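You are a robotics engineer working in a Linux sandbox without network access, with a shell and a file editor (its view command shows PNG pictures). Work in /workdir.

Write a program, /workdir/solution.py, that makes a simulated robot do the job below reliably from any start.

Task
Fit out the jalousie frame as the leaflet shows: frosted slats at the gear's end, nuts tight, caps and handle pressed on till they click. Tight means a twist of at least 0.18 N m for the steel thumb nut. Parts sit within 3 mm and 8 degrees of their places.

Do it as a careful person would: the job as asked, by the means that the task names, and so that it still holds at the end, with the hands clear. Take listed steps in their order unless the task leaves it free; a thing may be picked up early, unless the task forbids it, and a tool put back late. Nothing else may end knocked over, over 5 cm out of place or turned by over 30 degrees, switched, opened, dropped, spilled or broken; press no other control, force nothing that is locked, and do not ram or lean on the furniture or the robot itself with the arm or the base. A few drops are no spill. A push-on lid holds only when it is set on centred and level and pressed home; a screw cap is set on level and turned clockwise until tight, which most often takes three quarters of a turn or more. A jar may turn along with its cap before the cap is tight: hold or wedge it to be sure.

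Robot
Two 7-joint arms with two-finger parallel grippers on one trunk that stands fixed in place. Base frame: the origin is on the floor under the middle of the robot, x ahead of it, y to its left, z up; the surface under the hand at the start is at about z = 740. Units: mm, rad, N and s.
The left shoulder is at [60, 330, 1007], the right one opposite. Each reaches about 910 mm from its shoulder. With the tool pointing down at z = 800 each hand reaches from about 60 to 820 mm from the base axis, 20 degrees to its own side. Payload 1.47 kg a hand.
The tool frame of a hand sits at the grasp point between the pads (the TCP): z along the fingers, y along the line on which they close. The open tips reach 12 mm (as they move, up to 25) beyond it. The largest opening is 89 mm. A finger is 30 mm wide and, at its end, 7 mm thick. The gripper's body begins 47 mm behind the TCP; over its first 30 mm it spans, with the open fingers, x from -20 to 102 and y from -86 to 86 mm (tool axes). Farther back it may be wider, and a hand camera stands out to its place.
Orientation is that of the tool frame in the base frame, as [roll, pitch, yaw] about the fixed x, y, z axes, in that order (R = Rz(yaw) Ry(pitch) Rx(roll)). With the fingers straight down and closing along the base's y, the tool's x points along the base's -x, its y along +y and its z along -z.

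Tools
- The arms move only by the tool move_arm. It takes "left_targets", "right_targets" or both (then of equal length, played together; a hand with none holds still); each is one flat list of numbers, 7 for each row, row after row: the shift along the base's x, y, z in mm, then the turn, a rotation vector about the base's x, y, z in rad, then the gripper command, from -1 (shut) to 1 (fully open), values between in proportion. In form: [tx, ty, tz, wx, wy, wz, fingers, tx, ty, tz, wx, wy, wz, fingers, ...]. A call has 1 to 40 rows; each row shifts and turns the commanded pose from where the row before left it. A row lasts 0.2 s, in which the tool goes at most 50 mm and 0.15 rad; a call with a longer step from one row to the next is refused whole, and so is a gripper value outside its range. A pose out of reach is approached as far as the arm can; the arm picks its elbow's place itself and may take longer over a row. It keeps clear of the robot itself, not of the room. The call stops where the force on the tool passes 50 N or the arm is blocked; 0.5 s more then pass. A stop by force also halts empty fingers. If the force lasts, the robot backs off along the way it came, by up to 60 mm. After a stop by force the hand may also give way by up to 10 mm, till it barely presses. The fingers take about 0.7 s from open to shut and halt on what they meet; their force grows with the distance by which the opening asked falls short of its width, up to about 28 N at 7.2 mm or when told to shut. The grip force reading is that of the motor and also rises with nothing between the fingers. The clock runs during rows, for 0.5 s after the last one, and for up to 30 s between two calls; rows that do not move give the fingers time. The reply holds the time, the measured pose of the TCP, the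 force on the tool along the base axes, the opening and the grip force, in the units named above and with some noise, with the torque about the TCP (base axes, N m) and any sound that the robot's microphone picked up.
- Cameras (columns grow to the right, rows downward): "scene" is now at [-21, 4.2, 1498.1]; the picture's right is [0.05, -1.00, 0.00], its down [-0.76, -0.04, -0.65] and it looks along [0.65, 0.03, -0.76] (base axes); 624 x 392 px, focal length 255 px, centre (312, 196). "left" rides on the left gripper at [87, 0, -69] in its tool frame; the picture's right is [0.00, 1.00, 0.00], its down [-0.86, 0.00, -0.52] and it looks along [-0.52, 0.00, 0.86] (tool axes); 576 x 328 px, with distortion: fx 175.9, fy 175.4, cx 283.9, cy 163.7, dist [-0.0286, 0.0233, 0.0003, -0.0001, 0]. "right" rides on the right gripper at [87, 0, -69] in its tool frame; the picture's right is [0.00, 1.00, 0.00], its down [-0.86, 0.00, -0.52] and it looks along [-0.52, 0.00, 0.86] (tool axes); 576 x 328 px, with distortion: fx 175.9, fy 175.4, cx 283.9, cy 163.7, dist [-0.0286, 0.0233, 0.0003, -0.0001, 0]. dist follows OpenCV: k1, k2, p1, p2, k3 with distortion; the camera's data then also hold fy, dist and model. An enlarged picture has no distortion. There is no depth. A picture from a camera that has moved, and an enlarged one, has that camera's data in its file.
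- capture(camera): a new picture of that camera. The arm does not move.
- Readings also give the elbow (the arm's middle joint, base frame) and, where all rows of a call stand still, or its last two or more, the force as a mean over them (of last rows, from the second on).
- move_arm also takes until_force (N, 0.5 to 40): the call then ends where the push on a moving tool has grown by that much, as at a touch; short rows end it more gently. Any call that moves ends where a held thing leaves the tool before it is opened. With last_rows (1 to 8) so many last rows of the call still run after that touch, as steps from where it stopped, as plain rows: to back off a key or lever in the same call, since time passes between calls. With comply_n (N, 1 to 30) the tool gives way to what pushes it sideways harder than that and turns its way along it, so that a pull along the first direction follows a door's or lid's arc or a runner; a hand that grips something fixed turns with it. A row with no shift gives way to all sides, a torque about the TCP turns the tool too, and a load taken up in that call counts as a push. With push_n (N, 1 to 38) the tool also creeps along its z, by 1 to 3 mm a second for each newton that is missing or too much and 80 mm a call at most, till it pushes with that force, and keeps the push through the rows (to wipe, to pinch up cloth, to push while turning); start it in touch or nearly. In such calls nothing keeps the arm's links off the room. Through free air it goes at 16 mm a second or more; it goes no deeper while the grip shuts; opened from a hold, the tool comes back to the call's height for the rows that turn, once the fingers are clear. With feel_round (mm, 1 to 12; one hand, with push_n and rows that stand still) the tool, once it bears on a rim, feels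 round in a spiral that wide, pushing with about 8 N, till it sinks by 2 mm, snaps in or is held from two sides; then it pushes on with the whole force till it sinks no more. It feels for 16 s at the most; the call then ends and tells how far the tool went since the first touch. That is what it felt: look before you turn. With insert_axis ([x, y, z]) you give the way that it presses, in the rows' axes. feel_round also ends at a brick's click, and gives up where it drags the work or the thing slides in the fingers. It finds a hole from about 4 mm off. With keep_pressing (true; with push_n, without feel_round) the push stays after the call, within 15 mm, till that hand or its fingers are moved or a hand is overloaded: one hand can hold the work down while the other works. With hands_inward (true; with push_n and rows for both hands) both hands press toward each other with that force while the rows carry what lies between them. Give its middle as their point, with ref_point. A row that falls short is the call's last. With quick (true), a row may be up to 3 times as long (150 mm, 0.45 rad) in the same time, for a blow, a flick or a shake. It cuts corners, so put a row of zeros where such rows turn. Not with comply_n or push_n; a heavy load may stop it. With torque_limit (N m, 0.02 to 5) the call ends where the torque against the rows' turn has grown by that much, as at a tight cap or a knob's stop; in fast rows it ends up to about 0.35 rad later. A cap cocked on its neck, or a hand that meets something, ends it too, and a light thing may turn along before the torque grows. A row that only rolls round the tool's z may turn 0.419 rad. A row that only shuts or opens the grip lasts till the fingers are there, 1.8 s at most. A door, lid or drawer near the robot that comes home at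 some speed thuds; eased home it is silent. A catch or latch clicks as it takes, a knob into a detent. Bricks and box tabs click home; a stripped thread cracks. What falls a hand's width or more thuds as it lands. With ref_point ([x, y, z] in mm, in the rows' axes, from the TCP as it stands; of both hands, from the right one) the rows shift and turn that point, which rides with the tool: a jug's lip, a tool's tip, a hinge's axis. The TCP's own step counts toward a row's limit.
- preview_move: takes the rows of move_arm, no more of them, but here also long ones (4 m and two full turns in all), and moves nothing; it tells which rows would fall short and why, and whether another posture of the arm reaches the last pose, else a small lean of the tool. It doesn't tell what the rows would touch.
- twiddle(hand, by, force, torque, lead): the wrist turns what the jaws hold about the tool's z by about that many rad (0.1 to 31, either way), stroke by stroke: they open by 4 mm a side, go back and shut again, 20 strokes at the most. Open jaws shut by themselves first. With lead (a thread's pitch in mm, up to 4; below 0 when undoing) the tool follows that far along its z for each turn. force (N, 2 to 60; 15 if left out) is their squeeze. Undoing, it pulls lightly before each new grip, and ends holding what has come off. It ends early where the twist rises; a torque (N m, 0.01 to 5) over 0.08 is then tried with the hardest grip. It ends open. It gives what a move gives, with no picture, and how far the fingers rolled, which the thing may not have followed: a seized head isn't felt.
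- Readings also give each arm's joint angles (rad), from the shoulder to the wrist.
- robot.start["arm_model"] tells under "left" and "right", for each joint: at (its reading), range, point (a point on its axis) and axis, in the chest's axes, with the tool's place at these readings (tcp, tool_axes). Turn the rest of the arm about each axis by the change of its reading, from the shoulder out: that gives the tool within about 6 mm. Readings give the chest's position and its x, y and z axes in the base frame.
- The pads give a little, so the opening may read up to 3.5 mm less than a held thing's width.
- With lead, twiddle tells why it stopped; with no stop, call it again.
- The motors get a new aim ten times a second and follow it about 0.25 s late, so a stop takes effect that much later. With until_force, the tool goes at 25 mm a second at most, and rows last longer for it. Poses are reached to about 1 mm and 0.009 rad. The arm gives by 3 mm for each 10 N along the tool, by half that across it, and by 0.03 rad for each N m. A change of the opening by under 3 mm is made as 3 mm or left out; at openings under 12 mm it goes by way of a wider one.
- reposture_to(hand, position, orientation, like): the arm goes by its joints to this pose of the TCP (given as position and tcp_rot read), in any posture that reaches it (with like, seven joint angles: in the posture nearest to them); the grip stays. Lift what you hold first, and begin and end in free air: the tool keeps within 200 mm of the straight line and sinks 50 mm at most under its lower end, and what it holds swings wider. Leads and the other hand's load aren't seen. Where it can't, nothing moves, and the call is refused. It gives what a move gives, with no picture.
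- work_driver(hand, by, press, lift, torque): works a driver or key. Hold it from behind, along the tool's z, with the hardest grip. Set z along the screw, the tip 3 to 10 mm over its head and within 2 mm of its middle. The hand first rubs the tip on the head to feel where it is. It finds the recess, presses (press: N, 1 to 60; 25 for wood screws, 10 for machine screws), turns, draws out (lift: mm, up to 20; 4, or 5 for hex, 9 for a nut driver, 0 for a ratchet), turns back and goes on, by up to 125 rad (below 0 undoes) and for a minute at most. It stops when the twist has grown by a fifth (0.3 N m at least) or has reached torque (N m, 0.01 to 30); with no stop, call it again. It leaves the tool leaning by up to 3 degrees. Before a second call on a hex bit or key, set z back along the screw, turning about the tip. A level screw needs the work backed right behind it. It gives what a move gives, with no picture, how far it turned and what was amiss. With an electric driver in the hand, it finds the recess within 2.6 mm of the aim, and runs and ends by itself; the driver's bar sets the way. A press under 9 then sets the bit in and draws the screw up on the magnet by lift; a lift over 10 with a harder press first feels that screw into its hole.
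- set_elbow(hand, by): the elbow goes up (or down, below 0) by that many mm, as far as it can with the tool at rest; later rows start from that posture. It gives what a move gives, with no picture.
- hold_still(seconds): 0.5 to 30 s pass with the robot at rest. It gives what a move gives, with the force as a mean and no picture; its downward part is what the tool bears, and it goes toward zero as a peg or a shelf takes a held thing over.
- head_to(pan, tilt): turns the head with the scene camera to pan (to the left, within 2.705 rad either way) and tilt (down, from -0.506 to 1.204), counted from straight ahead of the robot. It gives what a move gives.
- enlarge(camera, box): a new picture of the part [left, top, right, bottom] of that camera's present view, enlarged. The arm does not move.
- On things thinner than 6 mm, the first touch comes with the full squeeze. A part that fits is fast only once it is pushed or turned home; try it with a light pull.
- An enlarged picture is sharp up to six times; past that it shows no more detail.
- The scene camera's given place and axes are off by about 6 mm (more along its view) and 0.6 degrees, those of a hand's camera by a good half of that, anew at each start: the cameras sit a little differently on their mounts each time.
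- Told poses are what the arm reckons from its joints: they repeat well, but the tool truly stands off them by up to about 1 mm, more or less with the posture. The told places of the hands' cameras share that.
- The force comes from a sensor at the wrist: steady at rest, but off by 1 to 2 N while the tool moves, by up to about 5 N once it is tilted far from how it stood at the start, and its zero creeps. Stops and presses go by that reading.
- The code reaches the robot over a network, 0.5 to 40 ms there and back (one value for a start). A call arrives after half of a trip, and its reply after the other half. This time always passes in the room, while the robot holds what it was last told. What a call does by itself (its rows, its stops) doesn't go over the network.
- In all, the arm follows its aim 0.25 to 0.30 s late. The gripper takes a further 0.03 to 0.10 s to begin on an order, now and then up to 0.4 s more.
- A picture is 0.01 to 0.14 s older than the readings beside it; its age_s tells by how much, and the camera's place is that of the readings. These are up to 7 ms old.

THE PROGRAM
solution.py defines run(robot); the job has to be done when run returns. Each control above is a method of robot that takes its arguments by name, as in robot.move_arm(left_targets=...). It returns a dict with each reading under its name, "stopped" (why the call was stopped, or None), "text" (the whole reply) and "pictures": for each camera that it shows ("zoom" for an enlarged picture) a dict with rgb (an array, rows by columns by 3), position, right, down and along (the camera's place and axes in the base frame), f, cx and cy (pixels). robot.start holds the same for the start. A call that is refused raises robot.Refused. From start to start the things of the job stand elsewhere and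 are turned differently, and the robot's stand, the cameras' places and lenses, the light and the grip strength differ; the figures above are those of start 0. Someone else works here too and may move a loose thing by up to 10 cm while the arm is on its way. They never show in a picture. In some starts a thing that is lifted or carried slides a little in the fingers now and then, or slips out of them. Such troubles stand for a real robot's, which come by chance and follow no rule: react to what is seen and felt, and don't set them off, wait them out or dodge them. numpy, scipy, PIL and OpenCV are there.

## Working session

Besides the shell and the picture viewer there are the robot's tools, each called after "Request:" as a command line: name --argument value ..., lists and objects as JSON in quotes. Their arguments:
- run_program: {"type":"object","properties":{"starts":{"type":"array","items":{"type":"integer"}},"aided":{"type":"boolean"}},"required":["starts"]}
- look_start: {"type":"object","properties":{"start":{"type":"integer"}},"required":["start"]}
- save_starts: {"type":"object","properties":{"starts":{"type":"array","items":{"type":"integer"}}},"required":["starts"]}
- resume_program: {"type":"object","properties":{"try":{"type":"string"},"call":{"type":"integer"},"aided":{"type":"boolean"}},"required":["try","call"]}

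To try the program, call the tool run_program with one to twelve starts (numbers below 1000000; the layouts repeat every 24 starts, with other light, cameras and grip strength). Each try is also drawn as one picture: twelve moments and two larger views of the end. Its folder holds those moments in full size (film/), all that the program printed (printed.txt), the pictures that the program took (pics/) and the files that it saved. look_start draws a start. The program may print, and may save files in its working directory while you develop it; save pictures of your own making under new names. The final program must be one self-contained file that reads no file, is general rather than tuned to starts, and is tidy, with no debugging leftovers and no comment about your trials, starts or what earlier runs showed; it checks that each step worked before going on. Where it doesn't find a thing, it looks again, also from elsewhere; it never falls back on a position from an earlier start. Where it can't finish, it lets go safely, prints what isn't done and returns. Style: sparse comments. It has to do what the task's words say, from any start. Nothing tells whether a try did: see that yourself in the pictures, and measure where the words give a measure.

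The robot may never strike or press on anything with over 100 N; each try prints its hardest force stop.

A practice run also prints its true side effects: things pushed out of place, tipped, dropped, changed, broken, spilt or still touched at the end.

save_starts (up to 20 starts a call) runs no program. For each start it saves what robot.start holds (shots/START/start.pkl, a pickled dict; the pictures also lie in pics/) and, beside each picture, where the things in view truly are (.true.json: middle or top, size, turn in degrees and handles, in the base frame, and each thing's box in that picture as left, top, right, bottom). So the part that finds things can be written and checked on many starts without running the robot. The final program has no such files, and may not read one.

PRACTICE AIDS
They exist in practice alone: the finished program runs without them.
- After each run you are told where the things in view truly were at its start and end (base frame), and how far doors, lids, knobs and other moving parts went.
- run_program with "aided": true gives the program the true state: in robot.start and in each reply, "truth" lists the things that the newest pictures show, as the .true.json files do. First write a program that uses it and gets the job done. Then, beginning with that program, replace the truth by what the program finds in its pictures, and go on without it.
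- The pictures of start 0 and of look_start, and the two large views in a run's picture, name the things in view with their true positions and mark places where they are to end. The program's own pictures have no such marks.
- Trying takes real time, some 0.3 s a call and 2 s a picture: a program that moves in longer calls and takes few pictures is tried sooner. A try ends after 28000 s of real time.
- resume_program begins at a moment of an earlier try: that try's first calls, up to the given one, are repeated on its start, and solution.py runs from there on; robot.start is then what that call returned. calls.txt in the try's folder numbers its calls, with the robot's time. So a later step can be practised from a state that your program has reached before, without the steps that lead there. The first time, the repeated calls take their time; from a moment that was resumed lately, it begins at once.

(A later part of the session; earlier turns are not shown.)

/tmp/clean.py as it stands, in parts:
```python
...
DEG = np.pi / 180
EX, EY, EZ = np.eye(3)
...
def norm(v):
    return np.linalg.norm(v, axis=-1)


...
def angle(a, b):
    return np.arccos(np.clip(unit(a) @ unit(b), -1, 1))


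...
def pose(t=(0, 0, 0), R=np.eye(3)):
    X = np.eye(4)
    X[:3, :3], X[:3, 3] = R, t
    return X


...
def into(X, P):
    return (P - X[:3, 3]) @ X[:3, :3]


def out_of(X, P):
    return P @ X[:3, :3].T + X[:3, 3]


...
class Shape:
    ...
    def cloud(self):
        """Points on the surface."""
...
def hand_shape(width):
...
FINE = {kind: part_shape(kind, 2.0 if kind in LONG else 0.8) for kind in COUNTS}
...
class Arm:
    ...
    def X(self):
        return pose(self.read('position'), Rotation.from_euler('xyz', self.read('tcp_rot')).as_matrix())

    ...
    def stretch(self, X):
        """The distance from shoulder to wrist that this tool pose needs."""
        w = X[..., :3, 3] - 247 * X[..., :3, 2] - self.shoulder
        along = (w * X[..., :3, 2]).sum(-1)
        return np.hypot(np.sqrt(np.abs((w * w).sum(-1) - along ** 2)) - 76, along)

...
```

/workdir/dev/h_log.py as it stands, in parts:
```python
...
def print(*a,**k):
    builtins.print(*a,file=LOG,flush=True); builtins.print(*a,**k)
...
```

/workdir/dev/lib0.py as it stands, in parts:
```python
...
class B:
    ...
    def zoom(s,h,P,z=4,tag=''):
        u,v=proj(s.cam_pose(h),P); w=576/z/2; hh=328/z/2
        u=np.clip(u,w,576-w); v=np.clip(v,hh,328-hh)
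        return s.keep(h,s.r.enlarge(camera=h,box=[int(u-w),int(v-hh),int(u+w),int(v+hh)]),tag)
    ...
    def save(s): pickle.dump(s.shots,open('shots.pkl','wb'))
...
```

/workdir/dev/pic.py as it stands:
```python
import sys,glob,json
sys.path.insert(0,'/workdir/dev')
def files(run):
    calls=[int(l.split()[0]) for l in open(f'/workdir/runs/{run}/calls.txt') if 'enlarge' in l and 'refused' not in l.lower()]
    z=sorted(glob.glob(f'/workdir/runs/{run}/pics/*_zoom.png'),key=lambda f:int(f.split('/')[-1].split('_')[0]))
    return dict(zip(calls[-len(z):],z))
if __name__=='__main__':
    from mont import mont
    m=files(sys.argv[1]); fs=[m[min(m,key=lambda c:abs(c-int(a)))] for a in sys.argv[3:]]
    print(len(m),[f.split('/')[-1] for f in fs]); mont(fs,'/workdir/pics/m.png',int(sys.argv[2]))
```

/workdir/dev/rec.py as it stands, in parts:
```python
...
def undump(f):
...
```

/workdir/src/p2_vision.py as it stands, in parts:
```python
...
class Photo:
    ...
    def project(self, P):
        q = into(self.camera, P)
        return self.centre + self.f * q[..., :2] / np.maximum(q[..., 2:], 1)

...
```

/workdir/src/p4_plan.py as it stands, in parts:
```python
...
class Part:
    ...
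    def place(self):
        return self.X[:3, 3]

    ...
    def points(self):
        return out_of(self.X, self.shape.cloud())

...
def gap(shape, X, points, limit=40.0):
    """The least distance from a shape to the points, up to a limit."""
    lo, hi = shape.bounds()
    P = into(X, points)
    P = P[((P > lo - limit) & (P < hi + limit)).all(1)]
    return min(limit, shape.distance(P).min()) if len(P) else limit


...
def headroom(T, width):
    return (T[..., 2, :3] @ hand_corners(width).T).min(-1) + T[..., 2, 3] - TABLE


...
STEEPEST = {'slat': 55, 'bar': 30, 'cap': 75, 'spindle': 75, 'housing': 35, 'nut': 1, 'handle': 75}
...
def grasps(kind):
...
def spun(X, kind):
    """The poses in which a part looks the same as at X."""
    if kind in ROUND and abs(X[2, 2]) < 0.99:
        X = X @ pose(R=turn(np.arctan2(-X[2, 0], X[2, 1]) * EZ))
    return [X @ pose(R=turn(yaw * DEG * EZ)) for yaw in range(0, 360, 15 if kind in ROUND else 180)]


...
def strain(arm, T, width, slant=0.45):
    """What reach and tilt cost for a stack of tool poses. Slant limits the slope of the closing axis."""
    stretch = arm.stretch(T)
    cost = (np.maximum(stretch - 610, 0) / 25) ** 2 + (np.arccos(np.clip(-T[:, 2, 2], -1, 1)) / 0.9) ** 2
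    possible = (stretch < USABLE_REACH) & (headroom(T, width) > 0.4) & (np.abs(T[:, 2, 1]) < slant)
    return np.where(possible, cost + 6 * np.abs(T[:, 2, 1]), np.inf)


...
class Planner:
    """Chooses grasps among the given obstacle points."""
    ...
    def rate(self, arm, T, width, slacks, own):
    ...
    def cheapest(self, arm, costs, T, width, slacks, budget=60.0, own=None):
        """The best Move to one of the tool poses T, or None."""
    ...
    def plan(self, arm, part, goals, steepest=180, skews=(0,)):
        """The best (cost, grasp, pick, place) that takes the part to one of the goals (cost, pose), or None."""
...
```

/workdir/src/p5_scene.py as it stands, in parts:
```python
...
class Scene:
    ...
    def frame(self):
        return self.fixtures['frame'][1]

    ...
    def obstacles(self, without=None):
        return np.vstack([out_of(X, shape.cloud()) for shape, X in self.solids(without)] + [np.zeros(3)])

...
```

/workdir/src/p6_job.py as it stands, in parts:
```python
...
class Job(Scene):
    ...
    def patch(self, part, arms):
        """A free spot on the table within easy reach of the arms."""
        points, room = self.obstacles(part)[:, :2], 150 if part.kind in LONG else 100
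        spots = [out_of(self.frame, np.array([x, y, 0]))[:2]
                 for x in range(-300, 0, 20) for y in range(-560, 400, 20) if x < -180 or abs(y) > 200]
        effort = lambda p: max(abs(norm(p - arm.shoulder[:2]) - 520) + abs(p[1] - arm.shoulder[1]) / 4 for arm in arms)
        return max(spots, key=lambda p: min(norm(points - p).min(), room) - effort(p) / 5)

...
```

View /workdir/pics/m.png

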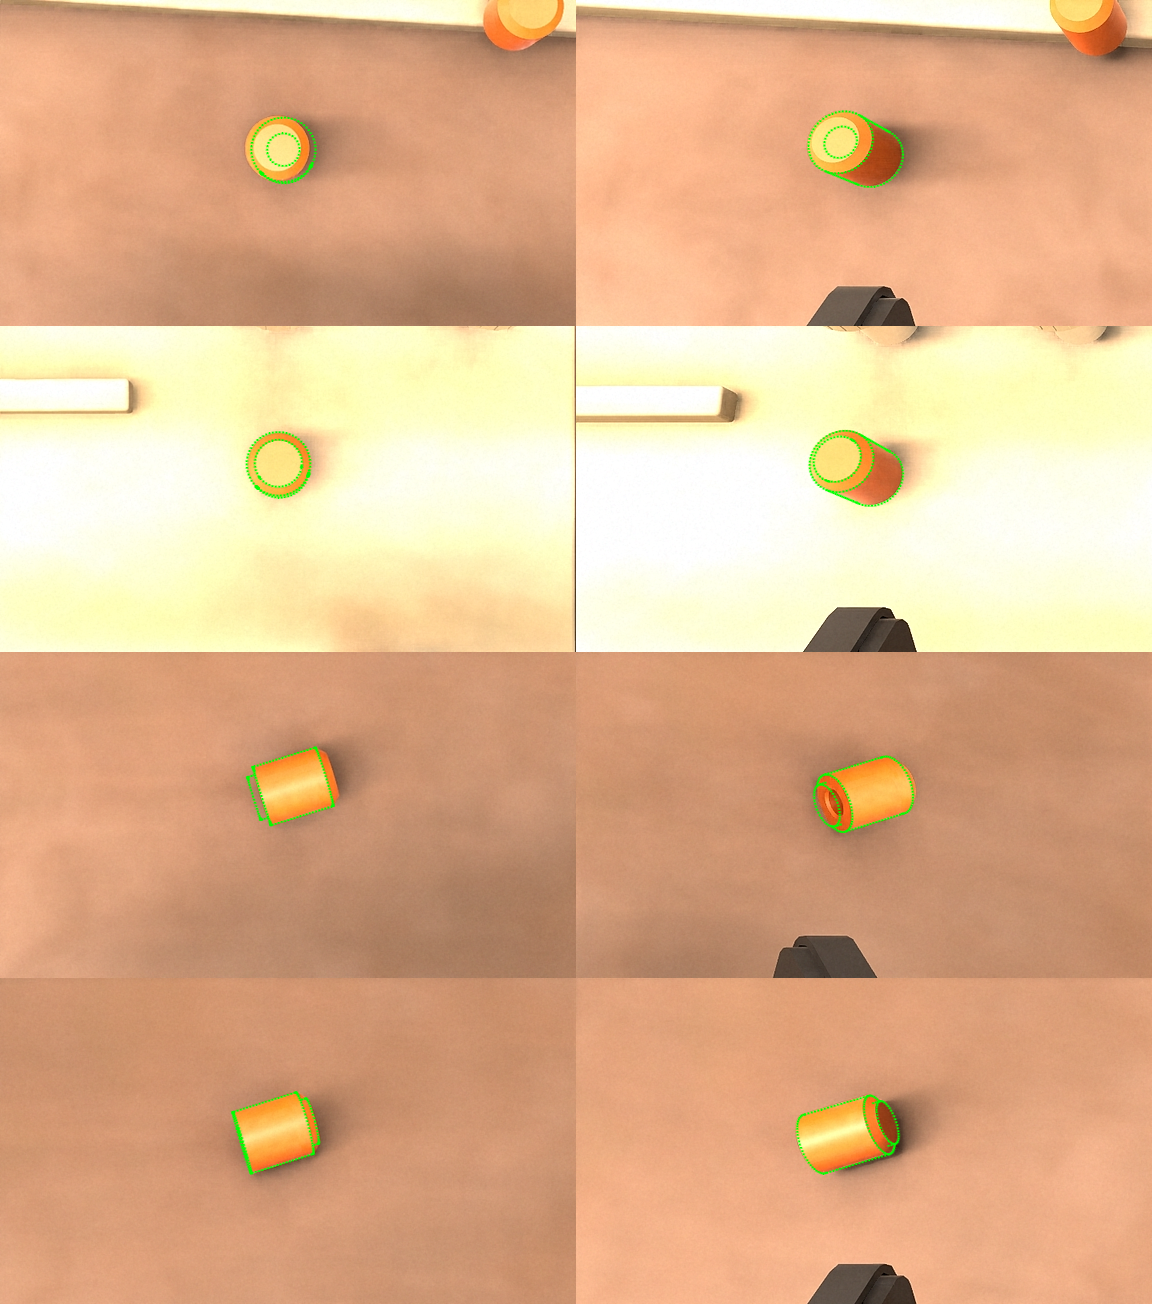

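```bash
cd /workdir/dev && grep -h "calibrate" ../runs/0[12]*/log.txt ../runs/031*/log.txt | sed -E 's/.*calibrate (left|right) ([0-9.]{4}).*\] (\[[^]]*\])$/\1 \3/' | sort -u | awk '{print}' | tr -d '[]' | awk '{print $2,$3,$4,$1}' | sort -n | awk '{printf "%s/%s/%s%s  ",int($1),int($2),int($3),substr($4,1,1)}'; echo; cat > /tmp/t1.py <<'E'
from rec import *
for f in ['031_start115/d0339','031_start115/d0459','031_start115/d0570','031_start115/d0371']:
    job,ph,d=undump(glob.glob('/workdir/runs/'+f+'*')[0])
    for p in ph:
        P=out_of(d['X'],0.8*FINE[d['kind']].cloud()); uv=np.round(p.project(P)).astype(int)
        c=p.rgb[uv[:,1],uv[:,0]]; o=np.argsort(c.sum(1))
        print(f,[tuple(int(x) for x in c[o[int(q*(len(o)-1))]]) for q in (0,.1,.3,.5,.7,.9,1)],'bg',np.median(p.rgb.reshape(-1,3),0), p.rgb.reshape(-1,3).max(0))
E
PYTHONPATH=. OMP_NUM_THREADS=1 python3 /tmp/t1.py; head -40 ../runs/031_start115/calls.txt; ls ../runs/031_start115/pics | head -30
```

```text
126/118/114l  135/129/115l  136/127/115l  137/124/111r  137/127/115r  137/131/123l  139/136/124l  139/137/133r  140/128/115l  142/136/123r  142/136/127l  143/138/130r  143/130/116r  144/139/126r  145/130/113r  145/132/117l  147/137/125l  147/131/113r  147/138/126r  147/145/139r  148/139/120r  148/132/113r  149/138/121l  149/142/127l  149/142/130l  150/140/127l  151/141/127l  152/138/121l  152/139/126r  152/141/124l  152/137/121l  153/142/125r  153/136/117r  154/141/123l  155/143/133r  155/145/131r  155/143/127l  156/148/134r  156/150/140l  157/142/134l  157/155/141r  157/156/143r  158/144/123l  158/152/135l  158/144/132r  159/144/124l  159/145/134r  159/145/134l  160/145/124l  160/151/138l  160/152/138l  161/148/135r  161/146/130r  161/157/145r  162/145/131l  162/146/129r  162/149/134r  162/149/137r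  162/155/139r  163/149/132l  163/149/134r  163/156/142l  164/150/134r  164/150/136l  164/153/137l  164/158/142l  167/156/143r  169/147/125l  169/161/151r  169/153/137r  170/159/147l  171/158/141l  171/159/142r  173/159/137l  177/164/149l  178/165/149l  179/170/158r  179/173/166r  180/161/150l  180/172/161r  180/176/166r  181/163/141r  181/169/155r  182/174/162l  184/178/164r  186/176/159l  190/182/166l  192/191/176r  193/175/165l  195/188/170l  197/176/155r  199/186/174l  199/179/151r  199/183/167l  199/190/171l  200/197/183r  203/184/164l  204/187/170l  210/177/159r  212/147/116r  220/199/184r  257/256/255r  
1 3.8 s reposture_to
2 7.2 s reposture_to
3 8.2 s hold_still
4 8.2 s enlarge
5 10.7 s reposture_to
6 11.7 s hold_still
7 11.7 s enlarge
8 15.4 s reposture_to
9 16.4 s hold_still
10 16.4 s enlarge
11 22.9 s reposture_to
12 23.9 s hold_still
13 23.9 s enlarge
14 28.9 s reposture_to
15 29.9 s hold_still
16 29.9 s enlarge
17 33.2 s reposture_to
18 34.2 s hold_still
19 34.2 s enlarge
20 37.4 s reposture_to
21 40.4 s reposture_to
22 41.4 s hold_still
23 41.4 s enlarge
24 45.1 s reposture_to
25 46.1 s hold_still
26 46.1 s enlarge
27 51.0 s reposture_to
28 52.0 s hold_still
29 52.0 s enlarge
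30 56.1 s reposture_to
31 57.1 s hold_still
32 57.1 s enlarge
33 60.3 s reposture_to
34 61.3 s hold_still
35 61.3 s enlarge
36 64.6 s reposture_to
37 65.6 s hold_still
38 65.6 s enlarge
39 65.6 s enlarge
40 65.7 s enlarge
000_left.json
000_left.png
000_right.json
000_right.png
000_scene.json
000_scene.png
005_zoom.json
005_zoom.png
008_zoom.json
008_zoom.png
012_zoom.json
012_zoom.png
016_zoom.json
016_zoom.png
020_zoom.json
020_zoom.png
024_zoom.json
024_zoom.png
029_zoom.json
029_zoom.png
033_zoom.json
033_zoom.png
037_zoom.json
037_zoom.png
041_zoom.json
041_zoom.png
044_zoom.json
044_zoom.png
048_zoom.json
048_zoom.pngTraceback (most recent call last):
  File "/tmp/t1.py", line 1, in <module>
    from rec import *
  File "/workdir/dev/rec.py", line 1, in <module>
    from ds import *
  File "/workdir/dev/ds.py", line 3, in <module>
    exec(compile(_src,'src','exec'))
    ~~~~^^^^^^^^^^^^^^^^^^^^^^^^^^^^
  File "src", line 10, in <module>
    for x in d['data']:
    ^^^^^^
ModuleNotFoundError: No module named 'cv2'
```

```bash
cd /workdir/dev && echo $PYTHONPATH; PYTHONPATH=.:$PYTHONPATH OMP_NUM_THREADS=1 python3 /tmp/t1.py; python3 - <<'E'
from PIL import Image
import glob
d='/workdir/runs/031_start115/pics/'
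fs=['000_right.png','000_left.png','024_zoom.png','005_zoom.png','029_zoom.png','033_zoom.png']
fs=['000_right.png','000_left.png']+[f.split('/')[-1] for f in sorted(glob.glob(d+'*zoom.png'))][5:9]
print(fs)
W=Image.new('RGB',(1152,3*328))
for i,f in enumerate(fs): W.paste(Image.open(d+f).convert('RGB').resize((576,328)),(576*(i%2),328*(i//2)))
W.save('/workdir/pics/m.png')
E
```

```text
031_start115/d0339 [(171, 94, 44), (218, 131, 73), (252, 155, 52), (252, 183, 70), (255, 224, 136), (254, 235, 147), (255, 242, 153)] bg [219. 159. 122.] [255 255 253]
031_start115/d0339 [(146, 61, 19), (165, 66, 20), (171, 73, 27), (254, 142, 50), (251, 176, 62), (254, 229, 132), (255, 235, 136)] bg [244. 178. 137.] [255 255 255]
031_start115/d0459 [(236, 139, 40), (242, 145, 46), (248, 171, 61), (246, 196, 90), (255, 223, 129), (253, 230, 135), (255, 235, 140)] bg [255. 254. 197.] [255 255 255]
031_start115/d0459 [(193, 89, 30), (200, 99, 51), (242, 126, 59), (242, 173, 67), (254, 224, 122), (255, 228, 125), (255, 229, 132)] bg [255. 255. 219.] [255 255 255]
031_start115/d0570 [(253, 120, 36), (255, 134, 45), (255, 161, 51), (255, 177, 68), (255, 188, 84), (253, 215, 127), (255, 224, 137)] bg [208. 150. 114.] [255 238 155]
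031_start115/d0570 [(145, 50, 9), (192, 81, 32), (254, 122, 45), (252, 173, 47), (255, 185, 66), (255, 215, 118), (255, 255, 171)] bg [232. 167. 128.] [255 255 191]
031_start115/d0371 [(39, 23, 12), (115, 80, 54), (136, 97, 69), (156, 119, 92), (191, 146, 117), (197, 154, 125), (210, 164, 135)] bg [174. 128.  99.] [255 255 231]
031_start115/d0371 [(109, 76, 53), (133, 95, 69), (162, 117, 88), (187, 144, 117), (200, 148, 117), (200, 156, 128), (255, 201, 168)] bg [196. 141. 107.] [255 255 245]
['000_right.png', '000_left.png', '024_zoom.png', '029_zoom.png', '033_zoom.png', '037_zoom.png']
```

View /workdir/pics/m.png

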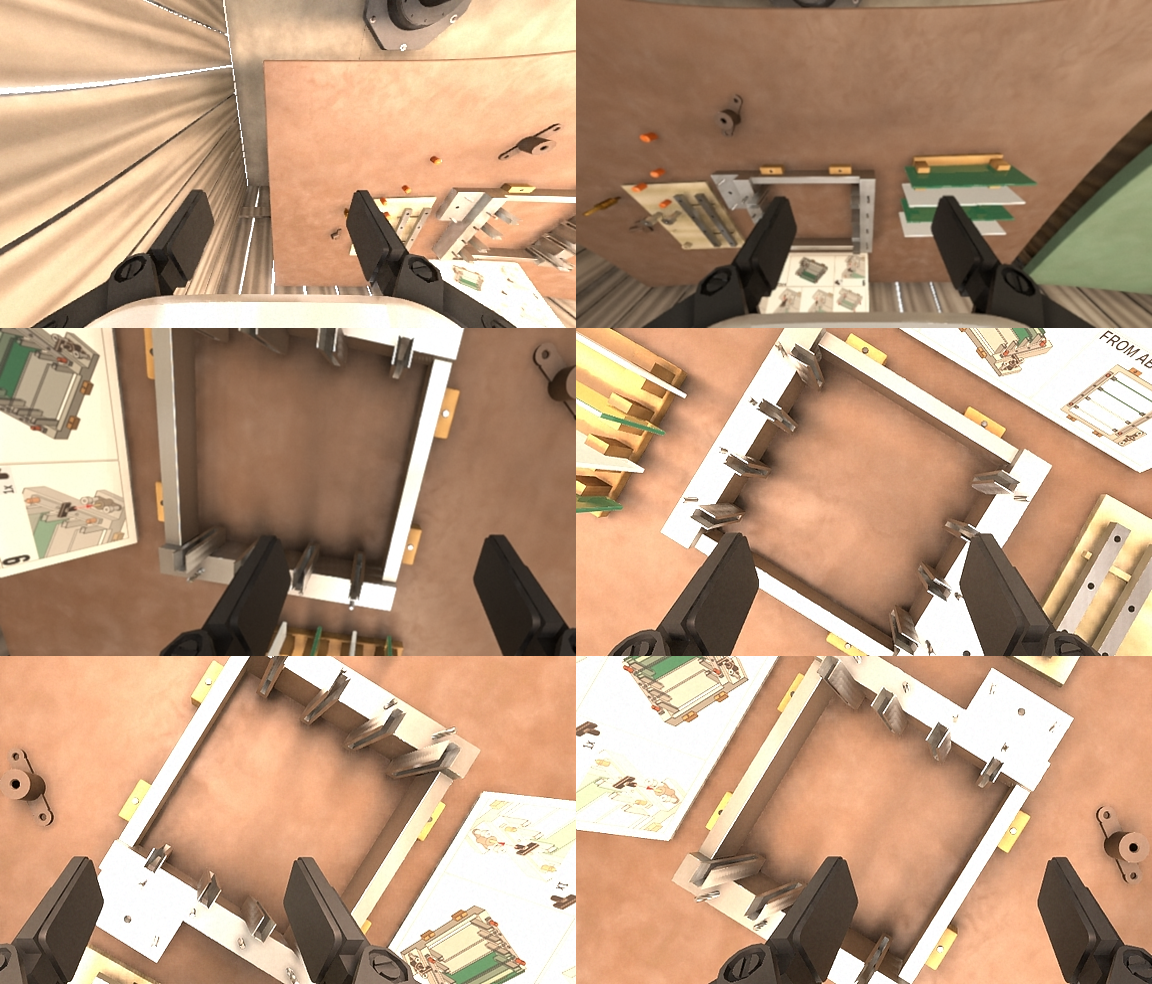

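```bash
cd /workdir/dev && grep -l "212. *147\|210. *177" ../runs/*/log.txt; cat > /tmp/t2.py <<'E'
from rec import *
job,ph,d=undump(glob.glob('/workdir/runs/031_start115/d0578*')[0])
part=job.parts[d['part']]; part.X=d['X']
for p in job.parts: print(p.kind,p.place.round(0),round(p.score,2),round(p.tilt/DEG),p.fitted)
print(part.X.round(2))
G=job.right.frame@pose([90,-145,58]); goals=[(0,G)]
pl=Planner(job.obstacles(part))
print('direct',pl.plan(job.right,part,goals,STEEPEST['cap']))
print('patch',job.patch(part,(job.right,job.right)))
for rests in job.rests(pl,part,job.right,job.right,goals):
    t=time.time(); f=pl.plan(job.right,part,rests) if rests else None
    print(len(rests),[round(c,1) for c,_ in rests],f and f[0],time.time()-t)
E
PYTHONPATH=.:$PYTHONPATH OMP_NUM_THREADS=1 python3 /tmp/t2.py
```

```text
../runs/019_start36/log.txt
slat [795.  75. 791.] 0.75 0 True
slat [615.  76. 791.] 0.84 0 True
slat [735.  75. 791.] 0.71 0 True
slat [675.  76. 791.] 0.87 0 True
bar [705. -70. 784.] 0.56 0 True
housing [434. -59. 753.] 0.58 0 False
nut [ 701. -306.  765.] 0.69 0 False
nut [ 710. -359.  768.] 0.58 49 False
spindle [ 648. -428.  768.] 0.81 0 False
bar [705. 220. 785.] 0.9 0 True
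cap [ 565. -279.  747.] 0.56 180 False
cap [ 602. -333.  756.] 0.56 180 False
cap [ 474. -241.  749.] 0.56 180 False
handle [ 757. -439.  750.] 0.7 112 False
cap [ 546. -489.  747.] 0.53 90 False
[[   0.99    0.12   -0.01  546.3 ]
 [  -0.01   -0.     -1.   -488.67]
 [  -0.12    0.99    0.    747.44]
 [   0.      0.      0.      1.  ]]
direct None
patch [ 544.93 -484.85]
1 [0] None 0.06779909133911133
0 [] None 4.5299530029296875e-06
```

```bash
cd /workdir/dev && cat >> /tmp/t2.py <<'E'
arm=job.right
rests=next(job.rests(pl,part,arm,arm,goals))
starts=np.array(spun(part.X,'cap')); ends=np.array(spun(rests[0][1],'cap'))
n=0
for g in grasps('cap'):
    a=strain(arm,starts@g.tool,g.width); b=strain(arm,ends@g.tool,g.width)
    if a.min()<np.inf and b.min()<np.inf:
        T=(starts@g.tool)[a.argmin()]; U=(ends@g.tool)[b.argmin()]
        print(round(g.lean/DEG),g.middle,into(g.tool,g.middle).round(1),'a %.1f b %.1f'%(a.min(),b.min()),'head %.2f %.2f'%(headroom(T,15),headroom(U,15)),'lean',round(angle(T[:3,2],-EZ)/DEG), pl.rate(arm,T,g.width,(26,18,12,7),part.points)[0], pl.rate(arm,U,g.width,(11,6),None)[0])
E
PYTHONPATH=.:$PYTHONPATH OMP_NUM_THREADS=1 python3 /tmp/t2.py | tail -n +24
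```

```text
(no output)
```

```bash
cd /workdir/dev && cat >> /tmp/t2.py <<'E'
import collections
res=collections.defaultdict(lambda:[-9,-9,9e9,9e9])
for g in grasps('cap'):
    A=starts@g.tool; B=ends@g.tool
    a=strain(arm,A,g.width); b=strain(arm,B,g.width); r=res[round(g.lean/DEG)]
    ok=np.abs(A[:,2,1])<0.45
    r[0]=max(r[0],headroom(A,g.width)[ok].max()); r[1]=max(r[1],headroom(B,g.width).max()); r[2]=min(r[2],a.min()); r[3]=min(r[3],b.min())
for k in sorted(res): print(k,np.round(res[k],2))
print(rests[0][1].round(2))
E
PYTHONPATH=.:$PYTHONPATH OMP_NUM_THREADS=1 python3 /tmp/t2.py | tail -n +24
```

```text
0 [-9.e+00  9.e+00  9.e+09  0.e+00]
5 [-9.00e+00  8.75e+00  9.00e+09  1.00e-02]
10 [-9.00e+00  8.54e+00  9.00e+09  4.00e-02]
15 [-9.00e+00  8.36e+00  9.00e+09  8.00e-02]
20 [-1.50e-01  8.22e+00  9.00e+09  1.50e-01]
25 [3.03 8.11 1.59 0.24]
30 [2.84 8.04 1.35 0.34]
35 [2.69 8.   1.14 0.46]
40 [2.57 8.01 0.94 0.6 ]
45 [2.49 8.05 0.76 0.76]
50 [2.45 8.13 0.6  0.94]
55 [2.44 8.25 0.46 1.14]
60 [2.48 8.4  0.34 1.35]
65 [2.55 8.59 0.24 1.59]
70 [2.66 5.41 0.15 1.84]
75 [ 2.80e+00 -4.08e+00  8.00e-02  9.00e+09]
80 [ 2.98e+00 -9.00e+00  4.00e-02  9.00e+09]
85 [ 3.2e+00 -9.0e+00  1.0e-02  9.0e+09]
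90 [ 3.44e+00 -9.00e+00  0.00e+00  9.00e+09]
95 [ 3.2e+00 -9.0e+00  1.0e-02  9.0e+09]
100 [ 2.98e+00 -9.00e+00  4.00e-02  9.00e+09]
105 [ 2.8e+00 -9.0e+00  8.0e-02  9.0e+09]
110 [ 2.66e+00 -9.00e+00  1.50e-01  9.00e+09]
115 [ 2.55e+00 -9.00e+00  2.40e-01  9.00e+09]
120 [ 2.48e+00 -9.00e+00  3.40e-01  9.00e+09]
125 [ 2.44e+00 -9.00e+00  4.60e-01  9.00e+09]
130 [ 2.45e+00 -9.00e+00  6.00e-01  9.00e+09]
135 [ 2.49e+00 -9.00e+00  7.60e-01  9.00e+09]
140 [ 2.57e+00 -9.00e+00  9.40e-01  9.00e+09]
145 [ 2.69e+00 -9.00e+00  1.14e+00  9.00e+09]
150 [ 2.84e+00 -9.00e+00  1.35e+00  9.00e+09]
155 [ 3.03e+00 -9.00e+00  1.59e+00  9.00e+09]
160 [-1.5e-01 -9.0e+00  9.0e+09  9.0e+09]
165 [-9.e+00 -9.e+00  9.e+09  9.e+09]
170 [-9.e+00 -9.e+00  9.e+09  9.e+09]
175 [-9.e+00 -9.e+00  9.e+09  9.e+09]
180 [-9.e+00 -9.e+00  9.e+09  9.e+09]
[[   1.      0.      0.    544.93]
 [   0.      1.      0.   -484.85]
 [   0.      0.      1.    749.  ]
 [   0.      0.      0.      1.  ]]
```

```bash
cd /workdir/dev && cat > /tmp/t3.py <<'E'
from rec import *
job,ph,d=undump(glob.glob('/workdir/runs/031_start115/d0578*')[0])
part=job.parts[d['part']]; part.X=d['X']
G=job.right.frame@pose([90,-145,58]); goals=[(0,G)]
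pl=Planner(job.obstacles(part))
for arm in job.arms:
  starts=np.array(spun(part.X,'cap')); ends=np.array(spun(G,'cap'))
  for g in grasps('cap'):
    if g.lean>76*DEG: continue
    A=starts@g.tool; B=ends@g.tool
    ha=headroom(A,g.width)[np.abs(A[:,2,1])<0.45].max(); b=strain(arm,B,g.width)
    if ha>0.4:
        m=pl.cheapest(arm,b,B,g.width,(11,6))
        i=b.argmin(); U=B[i]
        near=pl.points[norm(pl.points-U[:3,3])<230]
        print(arm.side,round(g.lean/DEG),g.middle,into(g.tool,g.middle).round(1),'head %.1f'%ha,'stretch %.0f'%arm.stretch(B).min(),'b %.1f'%b.min(),m and round(m.cost,1),'gap %.1f'%gap(hand_shape(15),U,near,8))
E
PYTHONPATH=.:$PYTHONPATH OMP_NUM_THREADS=1 python3 /tmp/t3.py | head -150
```

```text
left 75 [0. 0. 1.] [-7.   0.  21.1] head 1.4 stretch 584 b inf None gap -38.2
left 75 [0. 0. 1.] [-12.5   0.   21.1] head 2.8 stretch 584 b inf None gap -38.2
left 75 [0. 0. 1.] [-11.    0.   21.1] head 2.4 stretch 584 b inf None gap -38.4
left 70 [0. 0. 1.] [-7.   0.  21.1] head 0.8 stretch 583 b inf None gap -28.6
left 70 [0. 0. 1.] [-12.5   0.   21.1] head 2.7 stretch 583 b inf None gap -33.6
left 70 [0. 0. 1.] [-11.    0.   21.1] head 2.1 stretch 583 b inf None gap -32.1
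left 65 [0. 0. 1.] [-12.5   0.   21.1] head 2.5 stretch 582 b inf None gap -24.8
left 65 [0. 0. 1.] [-11.    0.   21.1] head 1.9 stretch 582 b inf None gap -23.3
left 60 [0. 0. 1.] [-12.5   0.   21.1] head 2.5 stretch 580 b inf None gap -17.4
left 60 [0. 0. 1.] [-11.    0.   21.1] head 1.7 stretch 581 b 1.4 None gap -16.0
left 55 [0. 0. 1.] [-12.5   0.   21.1] head 2.4 stretch 581 b 1.1 None gap -15.3
left 55 [0. 0. 1.] [-11.    0.   21.1] head 1.6 stretch 581 b 1.1 None gap -15.3
left 50 [0. 0. 1.] [-12.5   0.   21.1] head 2.4 stretch 584 b 0.9 None gap -14.2
left 50 [0. 0. 1.] [-11.    0.   21.1] head 1.5 stretch 585 b 0.9 None gap -14.1
left 45 [0. 0. 1.] [-12.5   0.   21.1] head 2.5 stretch 590 b 0.8 None gap -14.0
left 45 [0. 0. 1.] [-11.    0.   21.1] head 1.4 stretch 591 b 0.8 None gap -14.0
left 40 [0. 0. 1.] [-12.5   0.   21.1] head 2.6 stretch 600 b 0.6 None gap -8.8
left 40 [0. 0. 1.] [-11.    0.   21.1] head 1.4 stretch 601 b 0.6 None gap -8.8
left 35 [0. 0. 1.] [-12.5   0.   21.1] head 2.7 stretch 612 b 0.5 None gap -10.3
left 35 [0. 0. 1.] [-11.    0.   21.1] head 1.5 stretch 613 b 0.5 None gap -10.3
left 30 [0. 0. 1.] [-12.5   0.   21.1] head 2.8 stretch 627 b 0.8 None gap -7.4
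left 30 [0. 0. 1.] [-11.    0.   21.1] head 1.5 stretch 628 b 0.8 None gap -7.4
left 25 [0. 0. 1.] [-12.5   0.   21.1] head 3.0 stretch 643 b inf None gap 0.3
left 25 [0. 0. 1.] [-11.    0.   21.1] head 1.7 stretch 645 b inf None gap 0.5
left 45 [0. 0. 1.] [11.   0.  21.1] head 1.4 stretch 591 b 0.8 None gap -3.9
left 45 [0. 0. 1.] [12.5  0.  21.1] head 2.5 stretch 590 b 0.8 None gap -5.4
left 50 [0. 0. 1.] [11.   0.  21.1] head 1.5 stretch 585 b 0.9 None gap -10.7
left 50 [0. 0. 1.] [12.5  0.  21.1] head 2.4 stretch 584 b 0.9 None gap -12.2
left 55 [0. 0. 1.] [11.   0.  21.1] head 1.6 stretch 581 b 1.1 None gap -13.4
left 55 [0. 0. 1.] [12.5  0.  21.1] head 2.4 stretch 581 b 1.1 None gap -13.1
left 60 [0. 0. 1.] [11.   0.  21.1] head 1.7 stretch 581 b 1.4 None gap -16.0
left 60 [0. 0. 1.] [12.5  0.  21.1] head 2.5 stretch 580 b 1.4 None gap -17.1
left 65 [0. 0. 1.] [11.   0.  21.1] head 1.9 stretch 582 b 1.6 None gap -22.9
left 65 [0. 0. 1.] [12.5  0.  21.1] head 2.5 stretch 582 b 1.6 None gap -22.9
left 70 [0. 0. 1.] [ 7.   0.  21.1] head 0.8 stretch 583 b 1.8 None gap -24.6
left 70 [0. 0. 1.] [11.   0.  21.1] head 2.1 stretch 583 b 1.8 None gap -24.6
left 70 [0. 0. 1.] [12.5  0.  21.1] head 2.7 stretch 583 b 1.8 None gap -24.6
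left 75 [0. 0. 1.] [ 7.   0.  21.1] head 1.4 stretch 584 b 2.1 None gap -26.3
left 75 [0. 0. 1.] [11.   0.  21.1] head 2.4 stretch 584 b 2.1 None gap -26.3
left 75 [0. 0. 1.] [12.5  0.  21.1] head 2.8 stretch 584 b 2.1 None gap -26.3
left 75 [0. 0. 4.] [-7.   0.  21.1] head 1.4 stretch 583 b inf None gap -35.7
left 75 [0. 0. 4.] [-12.5   0.   21.1] head 2.8 stretch 583 b inf None gap -38.9
left 75 [0. 0. 4.] [-11.    0.   21.1] head 2.4 stretch 583 b inf None gap -38.7
left 70 [0. 0. 4.] [-7.   0.  21.1] head 0.8 stretch 582 b inf None gap -27.6
left 70 [0. 0. 4.] [-12.5   0.   21.1] head 2.7 stretch 582 b inf None gap -30.8
left 70 [0. 0. 4.] [-11.    0.   21.1] head 2.1 stretch 582 b inf None gap -29.3
left 65 [0. 0. 4.] [-12.5   0.   21.1] head 2.5 stretch 581 b inf None gap -22.1
left 65 [0. 0. 4.] [-11.    0.   21.1] head 1.9 stretch 581 b inf None gap -20.6
left 60 [0. 0. 4.] [-12.5   0.   21.1] head 2.5 stretch 580 b 1.4 None gap -15.3
left 60 [0. 0. 4.] [-11.    0.   21.1] head 1.7 stretch 580 b 1.4 None gap -15.3
left 55 [0. 0. 4.] [-12.5   0.   21.1] head 2.4 stretch 580 b 1.1 None gap -15.3
left 55 [0. 0. 4.] [-11.    0.   21.1] head 1.6 stretch 580 b 1.1 None gap -15.3
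left 50 [0. 0. 4.] [-12.5   0.   21.1] head 2.4 stretch 583 b 0.9 None gap -13.3
left 50 [0. 0. 4.] [-11.    0.   21.1] head 1.5 stretch 584 b 0.9 None gap -11.8
left 45 [0. 0. 4.] [-12.5   0.   21.1] head 2.5 stretch 590 b 0.8 None gap -11.9
left 45 [0. 0. 4.] [-11.    0.   21.1] head 1.4 stretch 591 b 0.8 None gap -11.9
left 40 [0. 0. 4.] [-12.5   0.   21.1] head 2.6 stretch 600 b 0.6 None gap -6.5
left 40 [0. 0. 4.] [-11.    0.   21.1] head 1.4 stretch 601 b 0.6 None gap -6.5
left 35 [0. 0. 4.] [-12.5   0.   21.1] head 2.7 stretch 612 b 0.5 None gap -7.9
left 35 [0. 0. 4.] [-11.    0.   21.1] head 1.5 stretch 613 b 0.5 None gap -7.9
left 30 [0. 0. 4.] [-12.5   0.   21.1] head 2.8 stretch 627 b 0.8 None gap -7.3
left 30 [0. 0. 4.] [-11.    0.   21.1] head 1.5 stretch 628 b 0.8 None gap -6.6
left 25 [0. 0. 4.] [-12.5   0.   21.1] head 3.0 stretch 643 b inf None gap 0.5
left 25 [0. 0. 4.] [-11.    0.   21.1] head 1.7 stretch 645 b inf None gap 0.5
left 45 [0. 0. 4.] [11.   0.  21.1] head 1.4 stretch 591 b 0.8 None gap -3.5
left 45 [0. 0. 4.] [12.5  0.  21.1] head 2.5 stretch 590 b 0.8 None gap -3.4
left 50 [0. 0. 4.] [11.   0.  21.1] head 1.5 stretch 584 b 0.9 None gap -8.4
left 50 [0. 0. 4.] [12.5  0.  21.1] head 2.4 stretch 583 b 0.9 None gap -9.9
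left 55 [0. 0. 4.] [11.   0.  21.1] head 1.6 stretch 580 b 1.1 None gap -12.8
left 55 [0. 0. 4.] [12.5  0.  21.1] head 2.4 stretch 580 b 1.1 None gap -13.9
left 60 [0. 0. 4.] [11.   0.  21.1] head 1.7 stretch 580 b 1.4 None gap -14.3
left 60 [0. 0. 4.] [12.5  0.  21.1] head 2.5 stretch 580 b 1.4 None gap -14.6
left 65 [0. 0. 4.] [11.   0.  21.1] head 1.9 stretch 581 b 1.6 None gap -21.7
left 65 [0. 0. 4.] [12.5  0.  21.1] head 2.5 stretch 581 b 1.6 None gap -21.7
left 70 [0. 0. 4.] [ 7.   0.  21.1] head 0.8 stretch 582 b 1.8 None gap -23.6
left 70 [0. 0. 4.] [11.   0.  21.1] head 2.1 stretch 582 b 1.8 None gap -23.6
left 70 [0. 0. 4.] [12.5  0.  21.1] head 2.7 stretch 582 b 1.8 None gap -23.6
left 75 [0. 0. 4.] [ 7.   0.  21.1] head 1.4 stretch 583 b 2.1 None gap -25.9
left 75 [0. 0. 4.] [11.   0.  21.1] head 2.4 stretch 583 b 2.1 None gap -26.3
left 75 [0. 0. 4.] [12.5  0.  21.1] head 2.8 stretch 583 b 2.1 None gap -26.3
right 75 [0. 0. 1.] [-7.   0.  21.1] head 1.4 stretch 529 b inf None gap -38.2
right 75 [0. 0. 1.] [-12.5   0.   21.1] head 2.8 stretch 529 b inf None gap -38.2
right 75 [0. 0. 1.] [-11.    0.   21.1] head 2.4 stretch 529 b inf None gap -38.4
right 70 [0. 0. 1.] [-7.   0.  21.1] head 0.8 stretch 529 b inf None gap -28.6
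right 70 [0. 0. 1.] [-12.5   0.   21.1] head 2.7 stretch 529 b inf None gap -33.6
right 70 [0. 0. 1.] [-11.    0.   21.1] head 2.1 stretch 529 b inf None gap -32.1
right 65 [0. 0. 1.] [-12.5   0.   21.1] head 2.5 stretch 527 b inf None gap -24.8
right 65 [0. 0. 1.] [-11.    0.   21.1] head 1.9 stretch 527 b inf None gap -23.3
right 60 [0. 0. 1.] [-12.5   0.   21.1] head 2.5 stretch 526 b inf None gap -17.4
right 60 [0. 0. 1.] [-11.    0.   21.1] head 1.7 stretch 526 b 1.4 None gap -13.1
right 55 [0. 0. 1.] [-12.5   0.   21.1] head 2.4 stretch 525 b 1.1 None gap -5.2
right 55 [0. 0. 1.] [-11.    0.   21.1] head 1.6 stretch 526 b 1.1 None gap -4.1
right 50 [0. 0. 1.] [-12.5   0.   21.1] head 2.4 stretch 528 b 0.9 None gap -2.3
right 50 [0. 0. 1.] [-11.    0.   21.1] head 1.5 stretch 529 b 0.9 None gap -2.2
right 45 [0. 0. 1.] [-12.5   0.   21.1] head 2.5 stretch 535 b 0.8 None gap -2.2
right 45 [0. 0. 1.] [-11.    0.   21.1] head 1.4 stretch 535 b 0.8 None gap -2.2
right 40 [0. 0. 1.] [-12.5   0.   21.1] head 2.6 stretch 544 b 0.6 None gap -2.2
right 40 [0. 0. 1.] [-11.    0.   21.1] head 1.4 stretch 545 b 0.6 None gap -2.2
right 35 [0. 0. 1.] [-12.5   0.   21.1] head 2.7 stretch 556 b 0.5 None gap -2.2
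right 35 [0. 0. 1.] [-11.    0.   21.1] head 1.5 stretch 557 b 0.5 None gap -2.2
right 30 [0. 0. 1.] [-12.5   0.   21.1] head 2.8 stretch 570 b 0.3 None gap -2.2
right 30 [0. 0. 1.] [-11.    0.   21.1] head 1.5 stretch 571 b 0.3 None gap -2.2
right 25 [0. 0. 1.] [-12.5   0.   21.1] head 3.0 stretch 587 b 0.2 None gap -2.2
right 25 [0. 0. 1.] [-11.    0.   21.1] head 1.7 stretch 588 b 0.2 None gap -2.2
right 45 [0. 0. 1.] [11.   0.  21.1] head 1.4 stretch 535 b 0.8 None gap -2.2
right 45 [0. 0. 1.] [12.5  0.  21.1] head 2.5 stretch 535 b 0.8 None gap -2.2
right 50 [0. 0. 1.] [11.   0.  21.1] head 1.5 stretch 529 b 0.9 None gap -2.2
right 50 [0. 0. 1.] [12.5  0.  21.1] head 2.4 stretch 528 b 0.9 None gap -2.3
right 55 [0. 0. 1.] [11.   0.  21.1] head 1.6 stretch 526 b 1.1 None gap -2.3
right 55 [0. 0. 1.] [12.5  0.  21.1] head 2.4 stretch 525 b 1.1 None gap -3.0
right 60 [0. 0. 1.] [11.   0.  21.1] head 1.7 stretch 526 b 1.4 None gap -2.4
right 60 [0. 0. 1.] [12.5  0.  21.1] head 2.5 stretch 526 b 1.4 None gap -3.9
right 65 [0. 0. 1.] [11.   0.  21.1] head 1.9 stretch 527 b 1.6 None gap -3.3
right 65 [0. 0. 1.] [12.5  0.  21.1] head 2.5 stretch 527 b 1.6 None gap -4.8
right 70 [0. 0. 1.] [ 7.   0.  21.1] head 0.8 stretch 529 b 1.8 None gap -2.3
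right 70 [0. 0. 1.] [11.   0.  21.1] head 2.1 stretch 529 b 1.8 None gap -4.3
right 70 [0. 0. 1.] [12.5  0.  21.1] head 2.7 stretch 529 b 1.8 None gap -5.2
right 75 [0. 0. 1.] [ 7.   0.  21.1] head 1.4 stretch 529 b 2.1 None gap -2.9
right 75 [0. 0. 1.] [11.   0.  21.1] head 2.4 stretch 529 b 2.1 None gap -5.1
right 75 [0. 0. 1.] [12.5  0.  21.1] head 2.8 stretch 529 b 2.1 None gap -5.3
right 75 [0. 0. 4.] [-7.   0.  21.1] head 1.4 stretch 529 b inf None gap -35.7
right 75 [0. 0. 4.] [-12.5   0.   21.1] head 2.8 stretch 529 b inf None gap -38.9
right 75 [0. 0. 4.] [-11.    0.   21.1] head 2.4 stretch 529 b inf None gap -38.7
right 70 [0. 0. 4.] [-7.   0.  21.1] head 0.8 stretch 528 b inf None gap -27.6
right 70 [0. 0. 4.] [-12.5   0.   21.1] head 2.7 stretch 528 b inf None gap -30.8
right 70 [0. 0. 4.] [-11.    0.   21.1] head 2.1 stretch 528 b inf None gap -29.3
right 65 [0. 0. 4.] [-12.5   0.   21.1] head 2.5 stretch 526 b inf None gap -22.1
right 65 [0. 0. 4.] [-11.    0.   21.1] head 1.9 stretch 526 b inf None gap -20.6
right 60 [0. 0. 4.] [-12.5   0.   21.1] head 2.5 stretch 525 b 1.4 None gap -12.2
right 60 [0. 0. 4.] [-11.    0.   21.1] head 1.7 stretch 525 b 1.4 None gap -11.4
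right 55 [0. 0. 4.] [-12.5   0.   21.1] head 2.4 stretch 525 b 1.1 None gap -3.0
right 55 [0. 0. 4.] [-11.    0.   21.1] head 1.6 stretch 525 b 1.1 None gap -2.2
right 50 [0. 0. 4.] [-12.5   0.   21.1] head 2.4 stretch 528 b 0.9 None gap -2.2
right 50 [0. 0. 4.] [-11.    0.   21.1] head 1.5 stretch 529 b 0.9 None gap -2.2
right 45 [0. 0. 4.] [-12.5   0.   21.1] head 2.5 stretch 534 b 0.8 None gap -2.2
right 45 [0. 0. 4.] [-11.    0.   21.1] head 1.4 stretch 535 b 0.8 None gap -2.2
right 40 [0. 0. 4.] [-12.5   0.   21.1] head 2.6 stretch 543 b 0.6 None gap -2.2
right 40 [0. 0. 4.] [-11.    0.   21.1] head 1.4 stretch 544 b 0.6 None gap -2.2
right 35 [0. 0. 4.] [-12.5   0.   21.1] head 2.7 stretch 555 b 0.5 None gap -2.2
right 35 [0. 0. 4.] [-11.    0.   21.1] head 1.5 stretch 557 b 0.5 None gap -2.2
right 30 [0. 0. 4.] [-12.5   0.   21.1] head 2.8 stretch 570 b 0.3 None gap -2.2
right 30 [0. 0. 4.] [-11.    0.   21.1] head 1.5 stretch 571 b 0.3 None gap -2.2
right 25 [0. 0. 4.] [-12.5   0.   21.1] head 3.0 stretch 587 b 0.2 None gap -0.8
right 25 [0. 0. 4.] [-11.    0.   21.1] head 1.7 stretch 588 b 0.2 None gap -0.8
right 45 [0. 0. 4.] [11.   0.  21.1] head 1.4 stretch 535 b 0.8 None gap -2.2
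right 45 [0. 0. 4.] [12.5  0.  21.1] head 2.5 stretch 534 b 0.8 None gap -2.2
right 50 [0. 0. 4.] [11.   0.  21.1] head 1.5 stretch 529 b 0.9 None gap -2.2
right 50 [0. 0. 4.] [12.5  0.  21.1] head 2.4 stretch 528 b 0.9 None gap -2.2
right 55 [0. 0. 4.] [11.   0.  21.1] head 1.6 stretch 525 b 1.1 None gap -2.2
right 55 [0. 0. 4.] [12.5  0.  21.1] head 2.4 stretch 525 b 1.1 None gap -2.2
```

```bash
cd /workdir && grep -B1 -h "plan cap" runs/0*/log.txt | grep -A1 "examine cap.* \(8[5-9]\|9[0-5]\)\.[0-9]$" | grep plan | sed -E 's/ +/ /g; s/([0-9]\.[0-9])[0-9]+/\1/g' | cut -c1-190 | tail -40; grep -c "" /dev/null; grep -n "'cap': \[((" dev/src_02*/p4_plan.py src/p4_plan.py
```

```text
[ 794.5 486 cpu 197] plan cap right stage cost 17.4 leans 0/0 w 18 slack 18/11 [11. 0. 21.1] [0. 0. 0.] [385.3 0.1 768.6 ] [-0. -0. -1.]
[ 847.6 516 cpu 204] plan cap left final cost 9.3 leans 65/25 w 15 slack 18/11 [-11. 0. 21.0] [0. 0. 4.] [743.7 237.5 816.3] [ 0. -0.4 -0.9]
[ 963.7 508 cpu 457] plan cap left stage cost 15.8 leans 0/0 w 18 slack 18/11 [ 7. 0. 21.1] [0. 0. 0.] [398.8 -57.7 768.6 ] [-0. 0. -1.]
[1015.9 538 cpu 462] plan cap left final cost 8.8 leans 60/30 w 15 slack 18/11 [-11. 0. 21.0] [0. 0. 4.] [746.0 240.6 814.6] [-0. -0.5 -0.8]
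[ 606.4 346 cpu 219] plan cap right final cost 8.5 leans 63/25 w 15 slack 18/11 [-11. 0. 21.0] [0. 0. 4.] [744.8 -89.9 816.4] [ 0. 0.4 -0.9]
[ 745.9 448 cpu 243] plan cap right final cost 8.8 leans 60/30 w 15 slack 18/11 [-11. 0. 21.0] [0. 0. 4.] [564.8 -90.9 814.7] [ 0. 0.5 -0.8]
[ 853.8 507 cpu 281] plan cap left stage cost 19.4 leans 5/5 w 15 slack 18/11 [ 0. 0. 21.0] [0. 0. 4.] [392.2 -59.3 768.5 ] [ 0.0 -0.0 -1. ]
[ 887.5 523 cpu 295] plan cap left stage cost 19.5 leans 5/5 w 15 slack 18/11 [ 0. 0. 21.0] [0. 0. 4.] [392.2 -59.3 768.5 ] [ 0.0 -0.0 -1. ]
[ 929.1 555 cpu 312] plan cap left stage cost 19.3 leans 5/5 w 15 slack 18/11 [ 0. 0. 21.0] [0. 0. 4.] [392.2 -59.3 768.5 ] [ 0.0 -0.0 -1. ]
[ 963.4 571 cpu 326] plan cap left stage cost 19.5 leans 5/5 w 15 slack 18/11 [ 0. 0. 21.0] [0. 0. 4.] [392.2 -59.3 768.5 ] [ 0.0 -0.0 -1. ]
[ 841.9 485 cpu 347] plan cap right stage cost 11.9 leans 0/0 w 15 slack 7/11 [ 7. 0. 21.0] [0. 0. 1.] [ 554.5 -478.7 768.5] [-0. 0. -1.]
[ 898.6 516 cpu 354] plan cap right final cost 9.0 leans 65/25 w 15 slack 18/11 [-11. 0. 21.0] [0. 0. 4.] [564.3 -88.5 816.6 ] [-0. 0.4 -0.9]
[ 696.8 416 cpu 168] plan cap left stage cost 12.9 leans 0/0 w 15 slack 18/11 [ 7. 0. 21.0] [0. 0. 4.] [409.4 -34.9 768.5] [ 0. 0. -1.]
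[ 755.9 447 cpu 176] plan cap left final cost 9.0 leans 60/30 w 15 slack 18/11 [-11. 0. 21.0] [0. 0. 4.] [744.6 340.2 814.6] [ 0. -0.5 -0.8]
[2446.2 1036 cpu 2533] plan cap left stage cost 18.1 leans 0/0 w 18 slack 7/11 [11. 0. 21.1] [0. 0. 0.] [401.0 -45.7 768.6 ] [-0. 0. -1.]
[2500.5 1067 cpu 2538] plan cap left final cost 8.8 leans 60/30 w 15 slack 18/11 [-11. 0. 21.0] [0. 0. 4.] [744.2 189.4 814.7] [-0. -0.5 -0.8]
[ 953.2 529 cpu 383] plan cap right stage cost 12.2 leans 0/0 w 15 slack 7/11 [ 0. 0. 21.0] [0. 0. 1.] [ 563.8 -434.9 768.5] [ 0. 0. -1.]
[1014.1 560 cpu 389] plan cap right final cost 8.8 leans 60/30 w 15 slack 18/11 [-11. 0. 21.0] [0. 0. 4.] [615.1 -40.0 814.6] [ 0. 0.5 -0.8]
[1081.6 608 cpu 404] plan cap right stage cost 13.0 leans 0/0 w 15 slack 18/11 [ 0. 0. 21.0] [0. 0. 1.] [444.6 4.3 768.5] [ 0. 0. -1.]
[1138.5 640 cpu 409] plan cap left final cost 10.9 leans 65/25 w 15 slack 18/11 [-11. 0. 21.0] [0. 0. 4.] [791.4 287.4 816.3] [ 0.1 -0.4 -0.9]
[ 980.0 600 cpu 357] plan cap left stage cost 10.8 leans 0/0 w 15 slack 18/11 [-0. 0. 21.0] [0. 0. 1.] [394.4 -65.1 768.5] [-0. 0. -1.]
[1033.2 631 cpu 363] plan cap left final cost 9.0 leans 65/25 w 15 slack 18/11 [-11. 0. 21.0] [0. 0. 4.] [744.4 240.0 816.3] [-0. -0.4 -0.9]
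[ 729.0 367 cpu 381] plan cap right stage cost 7.1 leans 0/0 w 18 slack 12/11 [-7. 0. 21.1] [0. 0. 0.] [ 559.8 -481.3 768.6 ] [-0. -0. -1.]
[ 759.4 400 cpu 389] plan cap right stage cost 7.3 leans 0/0 w 18 slack 12/11 [-7. 0. 21.1] [0. 0. 0.] [ 559.8 -481.3 768.6 ] [-0. -0. -1.]
[1002.1 555 cpu 438] plan cap left final cost 11.0 leans 65/25 w 15 slack 18/11 [-11. 0. 21.0] [0. 0. 4.] [791.2 287.6 816.3] [ 0.1 -0.4 -0.9]
[ 979.7 581 cpu 382] plan cap left stage cost 11.0 leans 0/0 w 15 slack 18/11 [ 0. 0. 21.0] [0. 0. 1.] [395.0 -64.7 768.5] [ 0. 0. -1.]
[1034.6 612 cpu 388] plan cap left final cost 8.7 leans 60/30 w 15 slack 18/11 [-11. 0. 21.0] [0. 0. 4.] [565.1 140.5 814.6] [ 0. -0.5 -0.8]
0
dev/src_022/p4_plan.py:68:    'cap': [((0, 0, 1), EX, 15, (6, 4), 0), ((0, 0, 4), EX, 15, (4,), 0.8), ((0, 0, 0), EZ, 18, (4,), 3)],
dev/src_024/p4_plan.py:68:    'cap': [((0, 0, 1), EX, 15, (6, 4), 0), ((0, 0, 4), EX, 15, (4,), 0.8), ((0, 0, 0), EZ, 18, (4,), 3)],
dev/src_026/p4_plan.py:78:    'cap': [((0, 0, 1), EX, 15, (6, 4), 0), ((0, 0, 4), EX, 15, (4,), 0.8), ((0, 0, 0), EZ, 18, (4,), 3)],
src/p4_plan.py:76:    'cap': [((0, 0, 1), EX, 15, (6, 4), 0), ((0, 0, 4), EX, 15, (4,), 0.8), ((0, 0, 0), EZ, 18, (4,), 3)],
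```

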